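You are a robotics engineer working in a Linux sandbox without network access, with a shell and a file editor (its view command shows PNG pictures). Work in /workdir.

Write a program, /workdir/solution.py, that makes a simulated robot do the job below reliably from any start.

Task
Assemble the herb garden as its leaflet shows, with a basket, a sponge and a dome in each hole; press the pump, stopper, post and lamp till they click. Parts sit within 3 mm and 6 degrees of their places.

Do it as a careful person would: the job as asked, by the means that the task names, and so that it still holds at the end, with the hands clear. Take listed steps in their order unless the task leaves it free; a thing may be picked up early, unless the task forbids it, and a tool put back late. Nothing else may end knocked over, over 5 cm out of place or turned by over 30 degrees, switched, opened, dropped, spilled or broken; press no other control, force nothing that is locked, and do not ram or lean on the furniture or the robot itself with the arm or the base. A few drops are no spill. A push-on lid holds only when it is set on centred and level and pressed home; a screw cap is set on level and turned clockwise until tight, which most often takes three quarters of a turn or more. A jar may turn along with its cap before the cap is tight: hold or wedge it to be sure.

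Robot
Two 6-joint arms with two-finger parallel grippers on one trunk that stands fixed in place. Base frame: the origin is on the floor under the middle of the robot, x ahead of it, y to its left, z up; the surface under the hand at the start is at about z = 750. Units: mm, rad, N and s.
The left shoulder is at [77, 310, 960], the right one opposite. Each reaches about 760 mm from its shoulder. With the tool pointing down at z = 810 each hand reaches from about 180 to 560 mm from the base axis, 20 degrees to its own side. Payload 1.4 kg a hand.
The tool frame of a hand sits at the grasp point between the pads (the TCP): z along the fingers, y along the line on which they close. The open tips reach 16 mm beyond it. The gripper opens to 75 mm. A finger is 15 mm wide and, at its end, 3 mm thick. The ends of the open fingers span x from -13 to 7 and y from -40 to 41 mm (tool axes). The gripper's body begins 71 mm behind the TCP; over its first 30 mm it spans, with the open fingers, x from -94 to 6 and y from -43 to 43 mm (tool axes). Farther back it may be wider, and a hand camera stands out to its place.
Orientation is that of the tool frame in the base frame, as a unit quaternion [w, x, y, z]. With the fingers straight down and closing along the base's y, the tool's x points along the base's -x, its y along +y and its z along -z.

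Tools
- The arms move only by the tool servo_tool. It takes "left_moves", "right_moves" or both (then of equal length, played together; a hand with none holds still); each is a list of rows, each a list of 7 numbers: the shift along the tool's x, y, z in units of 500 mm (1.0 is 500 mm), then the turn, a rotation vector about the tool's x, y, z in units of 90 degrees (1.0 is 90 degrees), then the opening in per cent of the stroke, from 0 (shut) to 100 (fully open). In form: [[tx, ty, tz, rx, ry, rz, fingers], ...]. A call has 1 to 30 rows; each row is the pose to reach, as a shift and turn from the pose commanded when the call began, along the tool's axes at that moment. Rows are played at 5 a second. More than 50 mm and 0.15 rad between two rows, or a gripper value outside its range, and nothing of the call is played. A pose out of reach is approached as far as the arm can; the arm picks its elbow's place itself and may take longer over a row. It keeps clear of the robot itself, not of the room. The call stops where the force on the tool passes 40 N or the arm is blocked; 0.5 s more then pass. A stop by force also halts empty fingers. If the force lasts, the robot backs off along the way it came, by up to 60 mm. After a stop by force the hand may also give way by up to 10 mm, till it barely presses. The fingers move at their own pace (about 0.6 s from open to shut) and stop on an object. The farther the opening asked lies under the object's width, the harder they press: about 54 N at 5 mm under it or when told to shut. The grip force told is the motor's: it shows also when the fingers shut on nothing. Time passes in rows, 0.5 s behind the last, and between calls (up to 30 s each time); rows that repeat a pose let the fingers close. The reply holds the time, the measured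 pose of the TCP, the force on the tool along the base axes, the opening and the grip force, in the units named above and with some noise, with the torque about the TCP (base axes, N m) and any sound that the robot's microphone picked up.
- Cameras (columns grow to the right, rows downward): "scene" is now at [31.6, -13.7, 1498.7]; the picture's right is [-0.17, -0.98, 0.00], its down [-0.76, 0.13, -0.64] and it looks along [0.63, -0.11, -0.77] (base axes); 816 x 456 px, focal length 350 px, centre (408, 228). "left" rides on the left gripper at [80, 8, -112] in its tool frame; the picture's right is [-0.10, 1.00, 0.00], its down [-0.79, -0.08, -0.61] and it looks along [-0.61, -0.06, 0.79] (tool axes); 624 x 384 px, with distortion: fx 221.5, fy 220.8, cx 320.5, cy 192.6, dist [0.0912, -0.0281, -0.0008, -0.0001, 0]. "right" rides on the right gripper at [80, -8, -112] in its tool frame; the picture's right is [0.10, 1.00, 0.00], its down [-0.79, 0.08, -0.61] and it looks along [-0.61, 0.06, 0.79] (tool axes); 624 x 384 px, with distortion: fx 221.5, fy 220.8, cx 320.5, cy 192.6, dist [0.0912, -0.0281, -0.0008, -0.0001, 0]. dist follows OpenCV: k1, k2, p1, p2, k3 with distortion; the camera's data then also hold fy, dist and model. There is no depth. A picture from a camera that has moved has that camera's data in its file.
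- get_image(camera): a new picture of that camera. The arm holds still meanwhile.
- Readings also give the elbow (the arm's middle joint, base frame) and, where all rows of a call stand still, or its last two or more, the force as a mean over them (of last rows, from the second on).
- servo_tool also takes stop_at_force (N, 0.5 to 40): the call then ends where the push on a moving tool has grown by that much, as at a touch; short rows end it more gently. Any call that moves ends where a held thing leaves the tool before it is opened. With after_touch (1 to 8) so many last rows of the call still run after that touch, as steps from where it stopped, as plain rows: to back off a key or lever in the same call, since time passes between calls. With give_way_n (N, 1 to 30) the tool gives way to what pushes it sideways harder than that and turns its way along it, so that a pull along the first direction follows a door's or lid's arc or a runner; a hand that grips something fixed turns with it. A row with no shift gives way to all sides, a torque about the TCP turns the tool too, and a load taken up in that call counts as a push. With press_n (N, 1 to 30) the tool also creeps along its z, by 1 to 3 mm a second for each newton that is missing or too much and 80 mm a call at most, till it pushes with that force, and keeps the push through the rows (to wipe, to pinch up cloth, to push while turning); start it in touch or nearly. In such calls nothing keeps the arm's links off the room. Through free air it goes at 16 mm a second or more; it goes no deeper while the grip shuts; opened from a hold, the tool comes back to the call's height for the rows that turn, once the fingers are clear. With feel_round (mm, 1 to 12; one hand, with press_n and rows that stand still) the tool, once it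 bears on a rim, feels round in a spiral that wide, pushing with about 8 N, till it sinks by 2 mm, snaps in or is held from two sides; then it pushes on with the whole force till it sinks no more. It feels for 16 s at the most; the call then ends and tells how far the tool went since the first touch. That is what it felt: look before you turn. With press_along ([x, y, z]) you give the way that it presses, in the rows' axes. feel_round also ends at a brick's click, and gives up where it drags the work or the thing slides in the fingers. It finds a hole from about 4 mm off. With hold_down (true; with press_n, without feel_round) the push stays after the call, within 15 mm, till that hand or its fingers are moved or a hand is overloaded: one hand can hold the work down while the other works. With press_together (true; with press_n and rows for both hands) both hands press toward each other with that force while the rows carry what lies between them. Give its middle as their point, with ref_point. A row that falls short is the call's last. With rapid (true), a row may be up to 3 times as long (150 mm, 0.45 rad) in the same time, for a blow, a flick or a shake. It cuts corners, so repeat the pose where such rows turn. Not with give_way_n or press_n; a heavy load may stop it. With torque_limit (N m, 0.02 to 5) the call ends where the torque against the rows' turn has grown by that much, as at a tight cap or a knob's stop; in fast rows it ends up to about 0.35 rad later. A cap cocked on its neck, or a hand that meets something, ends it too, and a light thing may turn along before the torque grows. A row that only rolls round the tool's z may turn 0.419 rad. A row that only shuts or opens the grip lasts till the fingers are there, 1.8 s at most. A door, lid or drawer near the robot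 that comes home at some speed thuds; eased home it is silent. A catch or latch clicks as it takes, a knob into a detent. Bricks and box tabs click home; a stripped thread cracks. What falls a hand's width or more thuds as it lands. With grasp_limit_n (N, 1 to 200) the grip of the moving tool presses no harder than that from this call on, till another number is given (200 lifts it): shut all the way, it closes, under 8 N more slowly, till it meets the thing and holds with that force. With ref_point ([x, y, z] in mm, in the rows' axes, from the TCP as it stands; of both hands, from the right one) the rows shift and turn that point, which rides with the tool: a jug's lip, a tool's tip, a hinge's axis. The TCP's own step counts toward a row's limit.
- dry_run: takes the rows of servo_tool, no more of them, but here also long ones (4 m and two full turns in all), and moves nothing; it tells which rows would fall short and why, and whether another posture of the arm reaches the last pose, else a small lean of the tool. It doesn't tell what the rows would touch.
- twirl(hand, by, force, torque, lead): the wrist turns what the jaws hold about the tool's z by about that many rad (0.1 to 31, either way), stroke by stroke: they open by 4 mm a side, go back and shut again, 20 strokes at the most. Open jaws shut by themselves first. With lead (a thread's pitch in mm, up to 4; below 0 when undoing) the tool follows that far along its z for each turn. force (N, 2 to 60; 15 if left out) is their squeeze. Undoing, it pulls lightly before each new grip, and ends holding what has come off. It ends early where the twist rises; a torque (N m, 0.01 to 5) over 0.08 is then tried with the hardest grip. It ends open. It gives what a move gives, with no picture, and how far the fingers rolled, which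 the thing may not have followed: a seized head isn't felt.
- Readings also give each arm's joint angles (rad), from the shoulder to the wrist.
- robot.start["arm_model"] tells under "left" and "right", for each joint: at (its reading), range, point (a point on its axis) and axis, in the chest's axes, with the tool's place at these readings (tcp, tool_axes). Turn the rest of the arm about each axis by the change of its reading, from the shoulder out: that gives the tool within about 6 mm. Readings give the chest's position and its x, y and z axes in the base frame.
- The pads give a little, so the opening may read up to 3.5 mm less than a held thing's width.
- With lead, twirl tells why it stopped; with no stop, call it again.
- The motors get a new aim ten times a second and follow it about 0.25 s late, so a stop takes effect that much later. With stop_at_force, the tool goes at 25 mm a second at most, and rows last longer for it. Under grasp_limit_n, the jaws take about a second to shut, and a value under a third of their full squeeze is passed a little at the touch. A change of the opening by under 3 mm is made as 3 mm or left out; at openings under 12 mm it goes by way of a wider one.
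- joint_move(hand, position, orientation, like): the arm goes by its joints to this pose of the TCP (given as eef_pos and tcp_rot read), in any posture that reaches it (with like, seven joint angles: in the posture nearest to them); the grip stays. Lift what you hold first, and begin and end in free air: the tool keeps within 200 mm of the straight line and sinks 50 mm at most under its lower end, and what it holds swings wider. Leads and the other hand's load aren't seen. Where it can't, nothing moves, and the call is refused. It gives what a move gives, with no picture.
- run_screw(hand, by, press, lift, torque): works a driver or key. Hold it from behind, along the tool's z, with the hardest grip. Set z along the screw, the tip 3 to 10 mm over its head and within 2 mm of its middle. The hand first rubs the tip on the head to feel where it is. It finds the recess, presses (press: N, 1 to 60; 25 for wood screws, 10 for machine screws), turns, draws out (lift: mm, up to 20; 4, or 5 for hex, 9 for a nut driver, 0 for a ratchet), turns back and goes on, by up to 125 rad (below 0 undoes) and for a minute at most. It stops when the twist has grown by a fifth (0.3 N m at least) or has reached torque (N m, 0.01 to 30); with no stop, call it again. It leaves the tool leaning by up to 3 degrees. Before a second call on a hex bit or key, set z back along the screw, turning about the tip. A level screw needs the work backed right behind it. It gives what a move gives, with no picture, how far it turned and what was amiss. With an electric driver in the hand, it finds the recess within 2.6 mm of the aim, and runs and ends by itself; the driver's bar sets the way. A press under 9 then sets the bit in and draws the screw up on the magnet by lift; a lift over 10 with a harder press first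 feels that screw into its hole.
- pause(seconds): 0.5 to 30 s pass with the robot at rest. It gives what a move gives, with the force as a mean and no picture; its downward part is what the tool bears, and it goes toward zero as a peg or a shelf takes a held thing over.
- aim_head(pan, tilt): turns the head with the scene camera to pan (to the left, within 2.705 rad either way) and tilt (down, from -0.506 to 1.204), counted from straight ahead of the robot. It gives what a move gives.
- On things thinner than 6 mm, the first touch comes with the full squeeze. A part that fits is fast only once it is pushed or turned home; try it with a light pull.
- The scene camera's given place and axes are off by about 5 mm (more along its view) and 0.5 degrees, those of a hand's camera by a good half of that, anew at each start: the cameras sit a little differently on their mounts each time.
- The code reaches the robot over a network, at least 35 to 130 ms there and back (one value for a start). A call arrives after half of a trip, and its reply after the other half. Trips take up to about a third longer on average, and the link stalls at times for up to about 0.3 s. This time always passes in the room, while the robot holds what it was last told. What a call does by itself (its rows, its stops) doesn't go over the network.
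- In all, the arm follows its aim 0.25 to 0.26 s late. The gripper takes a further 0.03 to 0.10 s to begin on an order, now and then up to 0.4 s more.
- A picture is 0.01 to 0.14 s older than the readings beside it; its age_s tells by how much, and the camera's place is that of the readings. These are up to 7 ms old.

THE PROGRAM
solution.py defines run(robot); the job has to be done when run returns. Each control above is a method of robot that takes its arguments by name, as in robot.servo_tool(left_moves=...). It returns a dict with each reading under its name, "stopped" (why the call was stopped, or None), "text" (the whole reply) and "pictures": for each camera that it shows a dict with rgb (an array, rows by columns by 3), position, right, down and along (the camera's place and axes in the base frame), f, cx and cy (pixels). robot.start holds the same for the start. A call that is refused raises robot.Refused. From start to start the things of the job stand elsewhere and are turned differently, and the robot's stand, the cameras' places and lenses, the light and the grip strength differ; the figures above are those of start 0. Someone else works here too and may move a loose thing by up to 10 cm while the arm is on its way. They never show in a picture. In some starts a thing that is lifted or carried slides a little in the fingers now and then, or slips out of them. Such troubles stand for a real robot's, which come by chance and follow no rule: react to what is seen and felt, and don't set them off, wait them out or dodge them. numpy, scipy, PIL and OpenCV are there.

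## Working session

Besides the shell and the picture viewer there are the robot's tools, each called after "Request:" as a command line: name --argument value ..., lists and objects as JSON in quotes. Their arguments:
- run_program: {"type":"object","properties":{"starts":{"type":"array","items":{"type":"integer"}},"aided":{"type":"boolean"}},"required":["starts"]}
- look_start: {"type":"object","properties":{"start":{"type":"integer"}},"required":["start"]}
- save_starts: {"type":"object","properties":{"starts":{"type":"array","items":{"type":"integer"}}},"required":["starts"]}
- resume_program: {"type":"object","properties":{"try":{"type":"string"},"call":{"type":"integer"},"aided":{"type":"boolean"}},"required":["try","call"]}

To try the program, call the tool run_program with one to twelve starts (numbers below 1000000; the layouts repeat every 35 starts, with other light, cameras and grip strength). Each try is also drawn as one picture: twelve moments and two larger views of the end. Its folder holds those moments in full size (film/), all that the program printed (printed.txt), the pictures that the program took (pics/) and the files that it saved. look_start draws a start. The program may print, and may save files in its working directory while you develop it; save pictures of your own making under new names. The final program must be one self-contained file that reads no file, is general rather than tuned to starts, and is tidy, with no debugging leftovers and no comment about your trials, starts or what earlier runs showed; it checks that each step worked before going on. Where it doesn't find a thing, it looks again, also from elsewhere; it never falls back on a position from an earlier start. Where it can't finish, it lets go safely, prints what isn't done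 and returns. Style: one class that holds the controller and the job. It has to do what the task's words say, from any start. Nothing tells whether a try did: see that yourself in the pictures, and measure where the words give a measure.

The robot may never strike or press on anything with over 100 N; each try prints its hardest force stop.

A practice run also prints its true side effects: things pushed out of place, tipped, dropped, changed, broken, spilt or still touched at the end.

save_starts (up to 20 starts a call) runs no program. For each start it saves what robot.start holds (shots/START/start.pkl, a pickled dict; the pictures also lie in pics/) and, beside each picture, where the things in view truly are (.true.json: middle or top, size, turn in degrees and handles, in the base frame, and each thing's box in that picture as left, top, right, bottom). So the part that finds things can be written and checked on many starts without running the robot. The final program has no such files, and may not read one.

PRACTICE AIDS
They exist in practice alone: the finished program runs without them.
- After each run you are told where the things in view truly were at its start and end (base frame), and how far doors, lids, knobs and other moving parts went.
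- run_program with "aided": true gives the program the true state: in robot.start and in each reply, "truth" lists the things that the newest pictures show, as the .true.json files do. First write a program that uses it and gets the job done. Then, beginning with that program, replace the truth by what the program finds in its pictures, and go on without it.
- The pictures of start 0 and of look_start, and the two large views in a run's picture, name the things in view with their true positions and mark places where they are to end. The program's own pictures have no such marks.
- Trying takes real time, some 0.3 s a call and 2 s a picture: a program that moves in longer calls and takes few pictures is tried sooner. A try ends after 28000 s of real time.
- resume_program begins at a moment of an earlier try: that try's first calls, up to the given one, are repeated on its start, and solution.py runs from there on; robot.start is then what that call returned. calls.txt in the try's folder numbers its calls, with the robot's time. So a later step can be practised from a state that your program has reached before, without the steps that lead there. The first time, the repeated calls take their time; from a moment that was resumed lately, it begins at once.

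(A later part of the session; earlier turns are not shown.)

```bash
cd /workdir; cut -c1-175 runs/015_start102/dev.txt | head -110
```

```text
  3  find tray 0.77 [ 383.8 -486.8  750. ] 90/0
  3  find tray 0.74 [382.8 117.5 750. ] 90/0
  3  find tank 0.55 [ 412.4 -185.5  750. ] -71/0
  3  find deck 0.91 [ 301.7 -487.3  774. ] -90/0
  3  find lamp 0.72 [ 508.3 -486.8  774. ] -90/0
  3  find post 0.72 [ 496.8 -405.6  774. ] 89/0
  3  find stopper 0.90 [272.1 156.3 774. ] -0/0
  3  find dome 0.87 [354.5   9.  774. ] 0/0
  3  find dome 0.85 [353.3 153.  774. ] 0/0
  3  find dome 0.84 [352.9 225.1 774. ] -0/0
  3  find dome 0.82 [352.7  80.4 774. ] 0/0
    discover 24.4s
  3  look s  [  0.4   2.7   2.3 | -0.2  0.1  0.0]  ta75
  5  look r  [  2.8   4.1   1.4 |  2.6  1.8 -2.0]  tr41 ta82
  9  look l  [ -9.8  -9.6  -3.0 | -0.7 -4.3  1.1]  ta77
 11  look l  [ -1.0   2.6   2.8 | -0.3 -0.8 -0.3]  tr41 ta83 po42
 11  find basket 0.56 [501.9 224.8 774. ] -0/0
 11  find basket 0.54 [501.8 153.7 774. ] -0/0
 11  find basket 0.51 [502.   82.5 774. ] -0/0
 11  find basket 0.51 [502.1  11.8 774. ] 0/0
 11  find sponge 0.66 [430.3 224.7 774. ] -0/0
 11  find sponge 0.65 [430.3 153.4 774. ] -0/0
 11  find sponge 0.62 [430.4  82.2 774. ] -0/0
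 11  find sponge 0.58 [430.5  11.1 774. ] 0/0
    discover 1.4s
 11  find pump 0.64 [271.6  47.  774. ] 91/0
    discover 0.5s
 11 slide right 10/10
 15  look r  [  0.9  -0.5   8.0 | -0.7 -0.1  0.1]  ta84
 15 confirm tank 0.73
 16 down       r [  0.5   1.2   0.5 | -0.1 -0.1 -0.0] F [1.7 1.4 1.3] op 32.5  
 19 slid       r [ -8.3  -7.3  -0.3 | -1.3  0.7  0.1] F [ 1.4 -4.5  2.6] op 11.9  
 20 slid       r [-11.5  -5.3   0.5 | -1.5  1.3 -1.5] F [-3.8 -6.6 -0.5] op 11.9  
 24  look r  [ -0.1  -0.5   0.3 | -0.3 -0.2 -0.0]  ta79
 24 confirm tank 0.70
 24 PLAN pump right at [271.6  47.  774. ] to [ 270.2 -169.   756. ] yaw 1 -> -1 tilt 0 0 0.0s
 26  look r  [  3.2  -4.8  -2.1 | -1.1 -0.4 -0.3]  tr31 ta70
 26 confirm pump 0.64
 28  look r  [ -0.7   0.1   0.1 | -0.1  0.0 -0.1]  ta72
 28 confirm pump 0.63
 29 down       r [ -0.7  -0.4  -0.9 |  0.2 -0.0 -0.0] F [-4.1 -5.1  2. ] op 61.8  
 32 REFIT pump 0.40 -> 0.66 [ -3.9  -0.4  -8.6 |  0.5 -32.9  0.5]
 32  look r  [  0.4   0.0  -0.3 | -0.0 -0.0 -0.0] held [ -0.1   0.0   0.1 |  0.0 -0.0 -0.1] 0.61 w[ 0.5 -0.1 -0.4] ta72 pu60
 34 REFIT pump 0.22 -> 0.77 [  7.4   0.3   6.7 | -0.5 30.6 -0.9]
 34  look r  [  4.8   2.6   3.3 |  0.5 -0.8 -0.3] held [  0.1   0.2  -0.1 | -0.0  0.0  0.1] 0.86 w[7.1 4.2 3.8] ta14 pu86
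 35 STOP stopped in row 16 (right hand): the force on the tool passed its limit at 42 N (the readings are from after the stop); the commanded pose is now the measured one
 35 SETBACK stopped in row 16 (right hand): the force on the tool passed its limit at 42 N (the readings are from after the stop); the commanded pose is now the measured one
 39  look r  [  1.0  -0.9   2.3 |  0.3 -0.6  0.2] held [ -0.2   0.1  -0.1 | -0.0  0.3  0.0] 0.84 w[2.4 0.2 3.3] tr01 ta09 de00 la25 po34 pu83
 40 STOP stopped in row 4 (right hand): the force on the tool passed its limit at 46 N (the readings are from after the stop); the commanded pose is now the measured one
 40 SETBACK stopped in row 4 (right hand): the force on the tool passed its limit at 46 N (the readings are from after the stop); the commanded pose is now the measured one
 44  look r  [  1.3  -1.6  -0.2 |  0.1  0.0 -0.2] held [ -0.1   0.0  -0.2 |  0.0  0.1  0.0] 0.79 w[ 1.4 -1.8 -0.1] tr00 ta05 de00 la28 po34 pu78
 45 STOP stopped in row 3 (right hand): the force on the tool passed its limit at 44 N (the readings are from after the stop); the commanded pose is now the measured one
 45 SETBACK stopped in row 3 (right hand): the force on the tool passed its limit at 44 N (the readings are from after the stop); the commanded pose is now the measured one
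 49  look r  [  0.2  -0.5  -0.1 | -0.1  0.0 -0.0] held [ -0.1   0.0  -0.2 | -0.0  0.1  0.0] 0.75 w[ 0.2 -0.7  0. ] tr01 ta04 de03 la26 po35 pu74
 50 STOP stopped in row 3 (right hand): the force on the tool passed its limit at 42 N (the readings are from after the stop); the commanded pose is now the measured one
 50 SETBACK stopped in row 3 (right hand): the force on the tool passed its limit at 42 N (the readings are from after the stop); the commanded pose is now the measured one
 52  look s  [  0.0   0.7  -0.5 | -0.1  0.0 -0.1] held [  0.0   0.0   0.0 | -0.0  0.0  0.0] 0.38 w[ 0.9  3.8 -2.8] tr15 ta02 de14 la25 po29 pu37
```

```bash
cd /workdir; grep -v "find\|discover" runs/015_start104/dev.txt | cut -c1-175 | tail -62
```

```text
 14  look r  [ -1.6  -0.3  -0.6 | -0.1  0.2  0.3]  ta70
 14 confirm tank 0.65
 15 down       r [  1.2   0.7   0.7 |  0.0 -0.0  0.0] F [-0.2  1.2  1.7] op 38.0  
 18 slid       r [ 13.1   2.0  -3.2 |  0.1 -2.0 -1.7] F [ 5.9 -0.6 -2.9] op 17.9  
 19 slid       r [  3.6   2.8  -1.8 |  0.0 -1.1 -1.1] F [ 6.6  1.1 -3.2] op 17.9  
 23  look r  [  0.4  -0.3  -0.7 | -0.1 -0.1 -0.1]  tr44 ta64 po39 do32
 23 confirm tank 0.61
 23 PLAN pump right at [275.6 141.4 774. ] to [282.7 -67.6 756. ] yaw 91 -> 88 tilt 18 18 0.1s
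 25  look r  [  0.6  -1.6  -2.8 | -0.4 -0.3 -0.1]  ta65
 25 confirm pump 0.55
 27  look r  [  0.2  -0.0  -0.2 |  0.1 -0.0 -0.0]  
 27 confirm pump 0.54
 29 down       r [ -1.6  -0.8  -1.7 | -0.0 -0.1  0.1] F [0.4 0.2 2. ] op 51.7  
 32 REFIT pump 0.39 -> 0.51 [ -4.7  -0.2   6.4 | -0.6 -3.4 -0.5]
 32  look r  [  0.9  -0.9  -0.7 |  0.0  0.0 -0.1] held [  0.1  -0.1  -0.2 | -0.0  0.0 -0.1] 0.48 w[ 1.2 -1.  -0.5] ta71 pu48
 34  look r  [  0.3  -0.4   3.6 | -0.3 -0.3  0.2] held [ -0.1  -0.0   0.0 | -0.0  0.1 -0.0] 0.50 w[ 0.6 -1.   2.9] tr37 ta58 pu49
 36  look r  [  0.2  -0.5   0.0 | -0.1 -0.0 -0.1] held [  0.0   0.0  -0.0 | -0.0  0.0 -0.0] 0.27 w[ 0.4 -0.7 -0.1] tr41 ta54 pu26
 36 hover      r [  0.8  -0.4  -0.0 | -0.1  0.1  0.2] F [-0.5  1.1 -1.2] op 31.2  
 37 in 0       r [  0.4   0.9   3.1 | -0.0 -0.0  0.2] F [3.1 0.5 6. ] op 31.2  
 41  look r  [ -0.1  -0.1   0.0 | -0.0  0.0 -0.1]  tr30 ta56 pu49
 41 seated pump 0.65
 46 press 4    r [  0.3   0.8   5.2 |  0.3 -0.3  0.0] F [-1.  -1.2  6.6] op 16.1  
 47 press 10   r [  0.5   0.4   4.5 |  0.2 -0.3 -0.0] F [-2.3 -2.3 12.1] op 16.1  
 48 press 15   r [ -0.7   0.3   4.0 |  0.0 -0.2  0.1] F [ 0.  -1.5 18.1] op 16.1  
 49 press 19   r [ -0.6  -0.1   3.6 |  0.0 -0.2 -0.0] F [ 0.4  0.1 21.9] op 16.1  
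 50 press 23   r [ -0.7  -1.3   2.9 | -0.2  0.1  0.0] F [-0.8  0.2 25.1] op 16.1  
 51 press 27   r [ -2.8  -3.2   0.7 | -0.6  0.3  0.1] F [ 0.7  0.6 28. ] op 16.1  
 52 press 31   r [ -4.2  -3.4  -1.3 | -0.9  0.6  0.2] F [ 0.1 -0.1 29.3] op 16.1  
 53 press 35   r [ -4.0  -4.0  -1.6 | -0.9  0.7  0.2] F [ 0.6  1.5 33.7] op 16.1  
 55 PLAN deck right at [ 300.2 -395.9  774. ] to [282.9 -67.9 818. ] yaw 0 -> -2 tilt 0 0 0.0s
 57  look r  [  1.8   0.4   1.6 |  0.1 -0.4 -0.2]  ta88
 57 confirm deck 0.87
 58 down       r [  0.2  -0.8   0.0 |  0.3 -0.1 -0.2] F [1.3 0.9 2.4] op 34.1  
 61 REFIT deck 0.43 -> 0.85 [  0.1   0.1   5.4 | -0.1 -1.5 -0.0]
 61  look r  [  0.2   0.2  -0.8 |  0.0 -0.1  0.1] held [  0.0   0.0  -0.0 |  0.0  0.0  0.0] 0.83 w[ 0.3  0.4 -0.7] ta91 de83
 63 REFIT deck 0.62 -> 0.82 [ -0.1  -0.1   2.4 |  0.1 -1.1 -0.1]
 63  look r  [  1.3   0.1  -0.5 | -0.2 -0.4 -0.2] held [  0.0   0.1   0.0 |  0.0  0.0  0.0] 0.89 w[ 2.2 -0.6 -0.1] ta76 de89
 66  look r  [ -0.1   0.2  -0.2 |  0.0 -0.0  0.0] held [ -0.0   0.0  -0.0 |  0.0 -0.0  0.0] 0.91 w[ 0.   0.3 -0.1] ta79 de90 sp30
 66 hover      r [  0.5   0.5  -0.6 |  0.0 -0.0 -0.0] F [-0.2 -0.5 -1.8] op 13.3  
 67 in 0       r [  0.7   0.5   0.1 |  0.3 -0.4  0.1] F [-0.1 -0.4  1.3] op 13.3  
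 71  look r  [ -0.1   0.6   0.9 | -0.1  0.3  0.0]  ta88 de89
 71 seated deck 0.83
 71 PLAN stopper right at [273.5 252.8 774. ] to [240.2 -65.5 815.5] yaw 75 -> 73 tilt 42 42 0.5s
 73  look r  [  0.1  -3.6  -3.0 | -0.7  0.0 -0.0]  do40 do39
 73 confirm stopper 0.70
 75 down       r [ -1.1  -0.2  -1.0 |  0.1  0.0  0.1] F [0.1 0.4 0.8] op 46.3  
 78 REFIT stopper 0.31 -> 0.43 [ -7.3   0.2  11.5 |  0.5 -1.2  0.4]
 78  look r  [ -0.1  -1.1  -2.1 |  0.0 -0.2 -0.1] held [ -0.0   0.0   0.0 | -0.0  0.0 -0.0] 0.58 w[ 0.3 -1.1 -2. ] st57 ba40 sp40
 80  look r  [  0.0  -0.3   1.0 |  0.1 -0.1  0.1] held [  0.1   0.0  -0.2 | -0.0 -0.2 -0.0] 0.55 w[-0.1 -0.3  1.3] ta72 de70 st55 do14 do42 do39 ba27 ba41
 82  look r  [  0.0  -0.4   0.2 | -0.0  0.0 -0.1] held [ -0.0   0.0  -0.1 |  0.0 -0.3 -0.0] 0.61 w[ 0.2 -0.4  0.2] ta69 de56 st61 do24 do33 ba17 ba35
 82 hover      r [ -0.1  -0.6   0.4 |  0.3  0.1 -0.1] F [-0.1  1.3 -0.3] op 22.9  
 83 in 0       r [ -0.4  -0.5   3.7 |  0.2 -0.1 -0.1] F [-4.  -3.6  9.7] op 22.9  
 87  look r  [ -0.4  -0.4  -0.4 | -0.0 -0.0 -0.0]  ta76 de67 st67 do29 ba33 ba37
 87 seated stopper 0.73
 92 press 4    r [  1.6   1.7   1.9 |  0.5 -0.4  0.0] F [0.5 0.7 3.7] op 0.0  
 93 press 10   r [  1.0   0.5  -0.3 |  0.0 -0.3  0.1] F [1.2 1.2 6.5] op 0.0  
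 94 STOP stopped in row 5 (right hand): the force on the tool passed its limit at 40 N (the readings are from after the stop); the commanded pose is now the measured one
 94 SETBACK stopped in row 5 (right hand): the force on the tool passed its limit at 40 N (the readings are from after the stop); the commanded pose is now the measured one
 97 SETBACK no stopper can be taken to its seat
100 SETBACK no stopper can be taken to its seat
103 SETBACK no stopper can be taken to its seat
105  look s  [  0.0   1.1  -1.0 | -0.1  0.0  0.0]  ta89 de93 st06
```

```bash
cd /workdir; ls; wc -l src/*; cat src/a_*.py src/b_*.py src/c_*.py
```

```text
dev
pics
runs
shots
solution.py
src
src_old1
start0
  110 src/a_geometry.py
   84 src/b_shapes.py
  155 src/c_camera.py
  136 src/d_kit.py
  395 src/e_see.py
  134 src/f_move.py
  330 src/g_hands.py
 1344 total
"""Assembles the herb garden: pump, deck, stopper, baskets, sponges, domes, post and lamp.

Every part is known by its shape. Each picture is matched against these shapes, which tells at
once where the parts are, how a held part sits in the fingers and where the hand truly is.
Lengths are in mm; a pose is a 4 x 4 matrix in the base frame unless another frame is named.
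"""
import itertools
from types import SimpleNamespace as Record

import cv2
import numpy as np
from scipy.linalg import block_diag
from scipy.spatial import ConvexHull
from scipy.spatial.transform import Rotation

# ---------------------------------------------------------------------------------- poses


def first(entry):
    return entry[0]


def among(thing, things):
    return any(thing is other for other in things)


def pose(place=(0, 0, 0), axes=np.eye(3)):
    T = np.eye(4)
    T[:3, :3], T[:3, 3] = axes, place
    return T


def shift(x=0.0, y=0.0, z=0.0):
    return pose((x, y, z))


def turn(axis, angle):
    """Pose turned about the x, y or z axis by an angle in rad."""
    i, j = {'x': (1, 2), 'y': (2, 0), 'z': (0, 1)}[axis]
    T = np.eye(4)
    T[i, i] = T[j, j] = np.cos(angle)
    T[j, i], T[i, j] = np.sin(angle), -np.sin(angle)
    return T


def spin(degrees):
    return turn('z', np.radians(degrees))


def inv(T):
    return pose(-T[:3, :3].T @ T[:3, 3], T[:3, :3].T)


def apply(T, points):
    return np.asarray(points, float) @ T[:3, :3].T + T[:3, 3]


def unit(v):
    return v / np.maximum(np.linalg.norm(v, axis=-1, keepdims=True), 1e-9)


def from_twist(x):
    return pose(x[:3], Rotation.from_rotvec(x[3:6]).as_matrix())


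def to_twist(T):
    return np.r_[T[:3, 3], Rotation.from_matrix(T[:3, :3]).as_rotvec()]


def heading(T):
    """Direction of a pose's x axis seen from above, in degrees."""
    return np.degrees(np.arctan2(T[1, 0], T[0, 0]))


def wrap(degrees):
    return (degrees + 180) % 360 - 180


def distance(A, B):
    return np.linalg.norm(A[:3, 3] - B[:3, 3])


def derivative(place, state):
    """Twist of the pose place(state), in its own frame, per unit of each entry of the state."""
    back = inv(place(state))
    return np.transpose([to_twist(back @ place(state + step)) / 1e-4 for step in 1e-4 * np.eye(len(state))])


def covariance(spread, frame=np.eye(4)):
    """Covariance of a pose whose shifts and turns have this spread in a frame that rides on it."""
    axes = frame[:3, :3]
    moved = np.block([[axes, np.cross(frame[:3, 3], axes.T).T], [np.zeros((3, 3)), axes]]) * spread
    return moved @ moved.T


def lean(T):
    """Angle between a pose's z axis and the vertical, in degrees."""
    return np.degrees(np.arccos(np.clip(T[2, 2], -1, 1)))


def level(T):
    """The frame at a pose's origin that has the base's axes, relative to that pose."""
    return pose(axes=T[:3, :3].T)


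def tool(yaw, tilt):
    """Fingers down, leaning outward by tilt toward the direction yaw (degrees)."""
    return spin(yaw) @ turn('y', np.pi - np.radians(tilt))


# --------------------------------------------------------------------------------- shapes

# Log brightness, log red/green and log blue/green of each material, then their spreads.
# LIT stands for the brighter, upward side of a crease within one material.
WHITE, BLACK, SLATE, GREEN, BLUE, BROWN, CLEAR, WOOD, STEEL, LIT = range(10)
TONE, SPREAD = np.split(np.float32([
    [5.3, .05, -.07, .40, .10, .12], [3.6, .08, -.08, .65, .13, .16], [4.0, .04, -.04, .60, .10, .15],
    [4.5, -.45, -.52, .60, .22, .25], [4.7, -.36, .33, .60, .22, .25], [3.7, .29, -.30, .55, .13, .17],
    [5.0, -.05, -.03, .45, .17, .17], [5.0, .24, -.43, .45, .11, .13], [4.7, .06, -.08, .50, .15, .18],
    [7.0, 0, 0, .5, 99, 99]]), 2, 1)


def circle(radius, z, x=0.0, y=0.0):
    angle = np.arange(36) * 2 * np.pi / 36
    return np.c_[x + radius * np.cos(angle), y + radius * np.sin(angle), np.full(36, float(z))]


def oblong(width, depth, z, x=0.0, y=0.0, corner=0.0):
    points = []
    for k, (a, b) in enumerate(((1, 1), (-1, 1), (-1, -1), (1, -1))):
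        for angle in (np.linspace(0, 1, 6 if corner else 1) + k) * np.pi / 2:
            points.append((x + a * (width / 2 - corner) + corner * np.cos(angle),
                           y + b * (depth / 2 - corner) + corner * np.sin(angle), z))
    return np.array(points, float)


def hull(points):
    """Planes of the convex body round the points."""
    return np.unique(ConvexHull(np.reshape(points, (-1, 3))).equations.round(4), axis=0)


def loft(rings, material, rims=None, sides=True, hole=False, crease=False, solid=True, step=3.0):
    """Edges and body of the surface through rings listed from the bottom up.

    An edge point holds its place, direction, the normals of its two faces, whether it shows as
    a crease, and its material. Of the rings, only those in rims give edges.
    """
    A = np.array(rings)
    B = np.roll(A, -1, 1)
    walls = unit(np.cross(B[:-1] - A[:-1] + B[1:] - A[1:], A[1:] - A[:-1] + B[1:] - B[:-1]))
    up = np.zeros_like(A[:1]) + (0, 0, 1)
    faces = np.concatenate([-up, -walls if hole else walls, up])
    lines = [(A[i], B[i], faces[i], faces[i + 1], crease and i == len(A) - 1)
             for i in (range(len(A)) if rims is None else rims)]
    if sides and not hole:
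        lines += [(A[i], A[i + 1], np.roll(wall, 1, 0), wall, False) for i, wall in enumerate(walls)]
    edges = []
    for *line, creased in lines:
        for a, b, one, other in zip(*line):
            count = max(1, int(np.linalg.norm(b - a) / step + 0.53))
            edges += [np.r_[a + (k + .5) / count * (b - a), unit(b - a), one, other, creased, material]
                      for k in range(count)]
    thinned = A[:, ::3] if A.shape[1] > 24 else A
    return Record(edges=np.reshape(edges, (-1, 14)), hulls=[hull(thinned)] if solid and not hole else [])


def block(width, depth, low, high, material, x=0.0, y=0.0, corner=0.0, **options):
    return loft([oblong(width, depth, z, x, y, corner) for z in (low, high)], material, **options)


def lathe(profile, material, x=0.0, y=0.0, **options):
    return loft([circle(radius, z, x, y) for radius, z in profile], material, **options)


def without(shape, x, y):
    """The shape less its edges within these ranges of x and y, where two faces run into one."""
    inside = (np.digitize(shape.edges[:, 0], x) == 1) & (np.digitize(shape.edges[:, 1], y) == 1)
    return Record(edges=shape.edges[~inside], hulls=shape.hulls, radius=shape.radius)


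def frame(width, depth, wall, low, high):
    """Four walls that hide things and can be hit, but give no edges."""
    plain = dict(material=WHITE, rims=(), sides=False)
    return join(*[part for side in (-.5, .5) for part in (
        block(width - wall, wall, low, high, y=side * (depth - wall), **plain),
        block(wall, depth - wall, low, high, x=side * (width - wall), **plain))])


def join(*parts):
    edges = np.vstack([part.edges for part in parts])
    return Record(edges=edges, hulls=[h for part in parts for h in part.hulls],
                  radius=np.linalg.norm(edges[:, :3], axis=1).max(initial=0))


# ------------------------------------------------------------------------------- pictures

EDGE_WEIGHT = .4  # neighbouring edge points share their errors


def tone(rgb):
    log = np.log(rgb + 8)
    return np.stack([log.mean(-1), log[..., 0] - log[..., 1], log[..., 2] - log[..., 1]], -1)


def unlike(tones, material):
    """How far tones lie from a material's, in units of its spread."""
    return np.sqrt(((tones - TONE[material]) / SPREAD[material]) ** 2 @ np.ones(3, np.float32))


def balance(picture):
    """Gains of red, green and blue that give the trays' wood its usual colour, or None without wood."""
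    rgb = cv2.blur(picture['rgb'].astype(np.float32), (5, 5))[::3, ::3].reshape(-1, 3)
    tones = tone(rgb)
    lit, warmth = tones[:, 0] > 4.2, tones[:, 1] - tones[:, 2]
    grey = np.median(tones[lit & (warmth < np.percentile(warmth[lit], 50))], 0)
    wood = rgb[(unlike(tones - (grey - TONE[WHITE]) * (0, 1, 1), WOOD) < 2.2) & (warmth > grey[1] - grey[2] + .4)]
    return np.float32((195, 154, 99) / np.median(wood, 0)) if len(wood) > 600 else None


def read_picture(picture, gains=1):
    u, _, v = np.linalg.svd(np.array([picture['right'], picture['down'], picture['along']], float).T)
    told = pose(picture['position'], u @ v)
    rgb = cv2.GaussianBlur(picture['rgb'].astype(np.float32), (0, 0), 0.7) * gains
    tones = tone(rgb)
    return Record(rgb=rgb, far=np.array([unlike(tones, material) for material in range(len(TONE))]), told=told, T=told,
                  focal=np.array([picture['f'], picture.get('fy', picture['f'])]),
                  centre=np.array([picture['cx'], picture['cy']]), dist=picture.get('dist', np.zeros(5)))


def project(view, points):
    """Pixels of points given in the camera's frame."""
    depth = np.maximum(points[..., 2], 1)
    x, y = points[..., 0] / depth, points[..., 1] / depth
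    k1, k2, p1, p2, k3 = view.dist
    r = np.minimum(x * x + y * y, 3.0)
    gain = 1 + r * (k1 + r * (k2 + r * k3))
    return np.stack([x * gain + 2 * p1 * x * y + p2 * (r + 2 * x * x),
                     y * gain + p1 * (r + 2 * y * y) + 2 * p2 * x * y], -1) * view.focal + view.centre


def in_picture(view, pixels):
    return ((pixels > 4) & (pixels < np.array(view.rgb.shape[1::-1]) - 5)).all(-1)


def sample(image, pixels):
    grid = pixels.reshape(-1, pixels.shape[-2], 2).astype(np.float32)
    values = cv2.remap(image, grid, None, cv2.INTER_LINEAR, borderMode=cv2.BORDER_REPLICATE)
    return values.reshape(*pixels.shape[:-1], -1)


def hidden(points, eye, hulls, margin):
    """Which points lie behind one of the convex bodies, grown by the margin."""
    covered = np.zeros(len(points), bool)
    for planes in hulls:
        along = (points - eye) @ planes[:, :3].T + 1e-9
        cut = (margin - planes[:, :3] @ eye - planes[:, 3]) / along
        covered |= np.where(along < 0, cut, 0).max(1, initial=0) < np.where(along > 0, cut, 1).min(1, initial=1)
    return covered


def clearance(points, hulls):
    """Least distance from the points to the convex bodies; negative inside."""
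    return min([(points @ planes[:, :3].T + planes[:, 3]).max(1).min() for planes in hulls], default=np.inf)


def outline(view, shape, T, covers=()):
    """Edge points that show of a shape at T, with the covers (shape, pose) in the way.

    Poses are in the camera's frame. The normals are in pixels and point into the material.
    """
    edges, eye = shape.edges, inv(T)[:3, 3]
    sight = unit(eye - edges[:, :3])
    one, other = (edges[:, 6:9] * sight).sum(1), (edges[:, 9:12] * sight).sum(1)
    creased = (edges[:, 12] > 0) & (one > .15) & (other > .15)
    index = np.flatnonzero(creased | ((one > 0) != (other > 0)))
    seen = apply(T, edges[index, :3])
    index = index[(seen[:, 2] > 20) & in_picture(view, project(view, seen))]
    index = index[~hidden(edges[index, :3], eye, shape.hulls, -0.4)]
    for cover, place in covers:
        if len(index):
            back = inv(place)
            index = index[~hidden(apply(back @ T, edges[index, :3]), back[:3, 3], cover.hulls, 0.8)]
    points, along, one, other = np.split(edges[index, :12], 4, 1)
    creased, bend = creased[index], (one * other).sum(1, keepdims=True)
    along = np.where(bend > .8, unit(np.cross(one + other, sight[index])), along)
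    inward = np.where(creased[:, None], other * bend - one, -one - other)
    pixels = project(view, apply(T, points))
    normals = unit(project(view, apply(T, points + .1 * along)) - pixels)[:, ::-1] * (-1, 1)
    normals *= np.sign(((project(view, apply(T, points + .1 * inward)) - pixels) * normals).sum(1))[:, None]
    return Record(index=index, points=points, pixels=pixels, normals=normals,
                  material=np.where(creased, LIT, edges[index, 13]).astype(int))


def find_edges(view, line, reach):
    """For each outline point the offset (pixels) to the fitting edge nearby, and its weight."""
    steps = np.arange(-reach - 1.5, reach + 1.6, .5)
    across = line.pixels[:, None] + steps[:, None] * line.normals[:, None]
    along = (line.normals[:, ::-1] * (-1, 1))[:, None]
    colour = sum(sample(view.rgb, across + k * along) for k in (-1, 0, 1)) / 3
    far = unlike(tone(colour), line.material[:, None])
    contrast = np.linalg.norm(colour[:, 4:] - colour[:, :-4], axis=-1)
    before, middle, after = contrast[:, :-2], contrast[:, 1:-1], contrast[:, 2:]
    weight = np.clip((middle - 5) / 20, 0, 1) * np.clip((far[:, :-6] - far[:, 6:]) / .2, 0, 1)
    weight *= (middle >= before) & (middle > after)
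    best = np.arange(len(weight)), (weight * middle ** .3 * np.exp(-.5 * (steps[3:-3] / reach) ** 2)).argmax(1)
    curve = np.minimum(before[best] - 2 * middle[best] + after[best], -1e-6)
    return np.clip(steps[3:-3][best[1]] + .25 * (before[best] - after[best]) / curve, -reach, reach), weight[best]


def unlike_at(view, material, pixels):
    columns, rows = np.moveaxis(np.clip(pixels + .5, 0, np.array(view.rgb.shape[1::-1]) - 1).astype(int), -1, 0)
    return view.far[material, rows, columns]


def filling(view, material, pixels):
    """How well each set of pixels shows the material, from 0 to 1."""
    return (in_picture(view, pixels) / (1 + (unlike_at(view, material, pixels) / 1.7) ** 4)).mean(-1)


def agreement(view, line, pixels, gap):
    """How well the outline would fit at each set of pixels, from 0 to 1."""
    inner = unlike_at(view, line.material, pixels + gap * line.normals)
    outer = unlike_at(view, line.material, pixels - gap * line.normals)
    alike = np.where(line.material == LIT, .5, 1 / (1 + (inner / 2.2) ** 4))
    return (alike * np.tanh(np.maximum(outer - inner, 0)) * in_picture(view, pixels)).mean(-1)


def slopes(view, line, T):
    """Pixels that each outline point moves along its normal per twist of the shape, and of the camera."""
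    seen = apply(T, line.points)
    pull = np.stack([((project(view, seen + step) - line.pixels) * line.normals).sum(1)
                     for step in .01 * np.eye(3)], 1) / .01
    own = pull @ T[:3, :3]
    return np.c_[own, np.cross(line.points, own)], -np.c_[pull, np.cross(seen, pull)]


def robust_step(slope, offset, weight, reach, prior, drift):
    """The step that best explains the offsets, outliers aside, and the information it rests on.

    prior is the information held before, about a point from which the estimate is off by drift.
    """
    step = np.zeros(len(prior))
    for _ in range(4):
        weighted = slope.T * (weight / (1 + ((offset - slope @ step) * 2.5 / reach) ** 2) ** 2)
        total = prior + weighted @ slope
        step = np.linalg.solve(total, weighted @ offset - prior @ drift)
    return step, total
```

```bash
cd /workdir; cat src/d_*.py
```

```text
# -------------------------------------------------------------------------------- the kit

TABLE, TRAY_FLOOR, TANK_RIM = 750.0, 24.0, 75.0
HOLES = [(x, y) for y in (29, -29) for x in (-66, 66)]
FILLER, PEG = (0, -42), (0, 82.5)

# A part's frame has its origin under its middle (the lamp's: under its cap) and z upward.
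TOP = dict(material=LIT, rims=(1,), crease=True, sides=False)
UNSEEN = dict(material=LIT, rims=(), sides=False)
TRAY = join(block(279.6, 320.2, 29.5, 30, WOOD, corner=11, sides=False, solid=False, step=10))
PIN = dict(width=18, depth=12, material=BLACK, corner=2, step=2)
COVERED_TANK = join(without(join(block(240, 135, 0, 75, corner=14, solid=False, step=5, **TOP),
                                 block(36, 31, 0, 75, y=82, **TOP)), (-18.5, 18.5), (66, 69)),
                    frame(240, 135, 4, 0, 75), block(232, 127, 0, 6, **UNSEEN), block(low=75, high=96.5, y=PEG[1], **PIN))
TANK = join(COVERED_TANK, block(231, 126, 6, 75, corner=10, hole=True, step=5, **TOP), frame(50, 40, 3, 6, 12),
            block(50, 40, 6, 12, GREEN, solid=False), block(43, 33.5, 6, 12, GREEN, hole=True))
PUMP = join(block(41.3, 31.2, 0, 29.5, SLATE, crease=True, step=2), lathe([(4, 30), (4, 42)], **UNSEEN))
DECK = join(block(230, 125.5, 0, 6, GREEN, corner=10, sides=False, step=6),
            *[lathe([(17, 0), (17, 6)], GREEN, *hole, hole=True, rims=(1,)) for hole in HOLES],
            lathe([(9.8, 0), (9.8, 6)], GREEN, *FILLER, hole=True, rims=(1,)), block(12, 34, 6, 27, y=5, **UNSEEN))
STOPPER = join(lathe([(12.8, 7.7), (12.8, 19.3)], BLUE, crease=True), lathe([(9.4, 0), (9.4, 8)], BLUE, rims=(0,)))
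COLLAR = join(lathe([(19.5, 36), (20, 44)], BLACK), lathe([(20, 44), (19, 48.3)], **TOP),
              lathe([(15.4, 36), (15.4, 48.3)], hole=True, **TOP))
BASKET = join(COLLAR, lathe([(11, 0), (15.5, 36)], BLACK, rims=(0,), sides=False))
RACK = lathe([(30, 0), (30, 19)], **UNSEEN)
RACKED_BASKET = join(RACK, COLLAR, lathe([(15, 20), (15.5, 36)], BLACK, rims=(0,), sides=False))
DIMPLE = lathe([(3.6, 50), (3.6, 55)], hole=True, **TOP)
SPONGE = join(lathe([(9.5, 0), (13.6, 55)], BROWN, crease=True), DIMPLE)
RACKED_SPONGE = join(RACK, lathe([(11.9, 20), (13.6, 55)], BROWN, crease=True), DIMPLE)
DOME = join(lathe([(23.5, 0), (22.9, 25.7), (21.5, 29.3), (17.5, 32.4), (11.5, 34.8), (4, 36)], CLEAR))
POST = join(block(27, 21, 0, 160, STEEL, step=4), block(low=160, high=181.5, **PIN))
LAMP = without(join(block(198.6, 47.5, 0, 16.2, y=-82.5, corner=12, step=5, **TOP), block(28, 45.5, 0, 16.2, y=-36.3, **TOP),
                    block(32.4, 27.3, 0, 27.7, step=2, **TOP)), (-13.5, 13.5), (-62, -56))

# core: radius and height of a disc that shows the part's material from anywhere above.
# repeat: the turn after which it looks the same, 0 if it is round.
KINDS = dict(
    tray=Record(count=2, shape=TRAY, material=WOOD, core=(125, 24), repeat=180),
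    tank=Record(count=1, shape=TANK, material=WHITE, core=(55, 50), repeat=360),
    deck=Record(count=1, shape=DECK, material=GREEN, core=(50, 4), repeat=360),
    lamp=Record(count=1, shape=LAMP, material=WHITE, core=(10, 24), repeat=360),
    post=Record(count=1, shape=POST, material=STEEL, core=(8, 110), repeat=180),
    stopper=Record(count=1, shape=STOPPER, material=BLUE, core=(10, 18), repeat=0),
    dome=Record(count=4, shape=DOME, material=CLEAR, core=(18, 24), repeat=0),
    basket=Record(count=4, shape=BASKET, racked=RACKED_BASKET, material=BLACK, core=(17, 44), repeat=0),
    sponge=Record(count=4, shape=SPONGE, racked=RACKED_SPONGE, material=BROWN, core=(9, 42), repeat=0),
    pump=Record(count=1, shape=PUMP, material=SLATE, core=(14, 24), repeat=180))

# How each part is held. widths: by the direction (degrees) in which the hand faces it; y and tip: the
# place of the pinch and the height of the fingertips on it; force: of the grip; depth: how far it goes
# into its seat; play: how far off its seat it may start; drop: from how high it is let go.
GRIPS = dict(
    tank=Record(widths={0: 12, 90: 18, 180: 12, 270: 18}, y=PEG[1], tip=79, force=200),
    pump=Record(widths={0: 32, 90: 42}, y=0, tip=14, force=200, depth=8, play=.7, drop=0),
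    deck=Record(widths={90: 14, 270: 14}, y=2, tip=10, force=200, depth=8, play=.7, drop=0),
    stopper=Record(widths={0: 26}, y=0, tip=11.5, force=200, depth=8, play=.7, drop=0),
    basket=Record(widths={0: 40}, y=0, tip=38, force=10, depth=36, play=1.2, drop=2),
    sponge=Record(widths={0: 27}, y=0, tip=43, force=5, depth=46, play=1.2, drop=10),
    dome=Record(widths={0: 47}, y=0, tip=9, force=8, depth=21, play=1, drop=1),
    post=Record(widths={0: 21, 90: 27}, y=0, tip=112, force=200, depth=22, play=.7, drop=0),
    lamp=Record(widths={90: 32, 270: 32}, y=-4, tip=7, force=200, depth=22, play=.7, drop=0))
PINCH, FINGERTIPS = shift(-1, 0, 10), shift(4, 0, 16)  # in the tool's frame

# The leaflet's steps: the part, what it sits on, and its seats there.
STEPS = [('pump', 'tank', [shift(z=6)]), ('deck', 'tank', [shift(z=68)]), ('stopper', 'deck', [shift(*FILLER, -2.5)]),
         *[(name, 'deck', [shift(*hole, z) for hole in HOLES]) for name, z in (('basket', -30.5), ('sponge', -28), ('dome', 5.5))],
         ('post', 'tank', [shift(*PEG, 75)]), ('lamp', 'post', [shift(z=160)])]
# The parts that click: the height of the face to press on, and the fingers' opening for it.
CLICKING = dict(pump=(31, 16), stopper=(21, 0), post=(183, 0), lamp=(29, 0))
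WATCHED = ('post', 'lamp')  # the hand that holds them cannot see their seats

# Back edge (x) and thickness (y) of a finger along the tool's z; its front edge is at x = 6.
FINGER = [(-45, -44.7, 22.1), (-25, -34.4, 13.5), (-3, -20.8, 5.9), (10, -10.5, 4.0), (16, -5.0, 2.7)]
FINGERS = {side: join(loft([oblong(6 - back, thick, z, (6 + back) / 2, side * thick / 2) for z, back, thick in FINGER],
                           BLACK, rims=(4,), step=2)) for side in (-1, 1)}
PALM = join(block(100, 130, -200, -45, x=-44, **UNSEEN))
HAND = join(PALM, block(100, 50, -175, -98, x=56, **UNSEEN), block(90, 90, -280, -200, x=-44, **UNSEEN))
FINGER_POINTS = np.array([(x, y, z) for z in (16, 10, 3, -4, -12, -22, -33, -45, -60)
                          for back, thick in [[np.interp(z, *np.transpose(FINGER)[[0, k]]) for k in (1, 2)]]
                          for x in np.linspace(back - 2 - max(0, -45 - z), 7, 3 + (z < 0) + (z < -20)) for y in (0, thick)])
BODY_POINTS = np.array([*itertools.product(np.linspace(-94, 6, 7), np.linspace(-43, 43, 6), (-68,)),
                        *itertools.product((-94, -44, 6), (-43, -15, 15, 43), (-90, -115)),
                        *itertools.product((72, 88, 105), (-24, 0, 24), (-101, -120, -140)),
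                        *itertools.product((20, 45), (-15, 15), (-135, -165))])
AHEAD, BETWEEN_FINGERS = shift(2, 0, 178), shift(-92, 0, 187)  # places that a hand's camera sees well
MOUNTS = dict(left=from_twist([80, 7.9, -111.1, -.4968, -.548, 1.602]),
              right=from_twist([80, -7.9, -111.1, -.534, -.484, 1.4165]))

# -------------------------------------------------------------------------------- the arm

LOWEST = np.array([-2.583, -1.536, .035, -1.536, .035, -2.059])
HIGHEST = np.array([3.019, 2.059, 3.054, 1.536, 3.107, 2.059])
UPPER_ARM, FOREARM, FOREARM_SLANT = 264.0, np.hypot(245, 60), np.arctan2(245, 60)
STIFFNESS = np.array([80, 80, 80, 10, 10, 10]) * 1e3  # N mm per rad
FRICTION = np.array([6, 15, 11, 10, 10, 8]) * 1e-3  # rad by which each joint trails its aim
TREMOR = FRICTION * (1, 1, -1, 1, 1, 1)
ROW_UNITS = np.array([500] * 3 + [np.pi / 2] * 3)
ROBOT_PLATE = hull([oblong(300, 760, z, x=-5) for z in (880, 915)])
WRIST_TO_TOOL = shift(44, 0, 166.3)


def shoulder(sign):
    """Foot of an arm; sign is 1 for the right arm and -1 for the left one."""
    return np.array([60.0, -300.0 * sign, 960.0])


def forward(sign, q):
    return (pose(shoulder(sign)) @ turn('z', sign * q[0]) @ shift(20) @ turn('y', q[1]) @ shift(z=UPPER_ARM)
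            @ turn('y', q[2] - np.pi / 2) @ shift(245, 0, 60) @ turn('y', q[3]) @ shift(74)
            @ turn('z', sign * (np.pi / 2 - q[4])) @ turn('y', np.pi / 2) @ turn('z', sign * q[5]) @ WRIST_TO_TOOL)


def backward(sign, T):
    """Joint angles for a tool pose; beyond the reach, those of the stretched arm pointing there."""
    wrist = T[:3, 3] - T[:3, :3] @ WRIST_TO_TOOL[:3, 3] - shoulder(sign)
    swing = np.arctan2(wrist[1], wrist[0])
    local = turn('z', -swing) @ T
    pitch, sway = np.arctan2(-local[2, 2], local[0, 2]), np.arcsin(np.clip(local[1, 2], -1, 1))
    out, up = np.hypot(*wrist[:2]) - 20 - 74 * np.cos(pitch), wrist[2] + 74 * np.sin(pitch)
    bend = np.arccos(np.clip((out ** 2 + up ** 2 - UPPER_ARM ** 2 - FOREARM ** 2) / (2 * UPPER_ARM * FOREARM), -1, 1))
    lift = np.arctan2(out, up) - np.arctan2(FOREARM * np.sin(bend), UPPER_ARM + FOREARM * np.cos(bend))
    rest = (turn('y', pitch) @ turn('z', sway) @ turn('y', np.pi / 2)).T @ local
    return np.array([sign * swing, lift, bend + np.pi / 2 - FOREARM_SLANT, pitch - lift - bend + FOREARM_SLANT,
                     np.pi / 2 - sign * sway, sign * np.arctan2(rest[1, 0], rest[0, 0])])


def leeway(q):
    """How far (rad) the joints are from their stops, and the elbow from being stretched."""
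    return min((q - LOWEST).min(), (HIGHEST - q).min(), (q[2] - np.pi / 2 + FOREARM_SLANT - .25) / 2)


def jacobian(sign, q):
    """Shift and turn of the tool, along the base's axes, per rad of each joint."""
    return np.kron(np.eye(2), forward(sign, q)[:3, :3]) @ derivative(lambda joints: forward(sign, joints), q)
```

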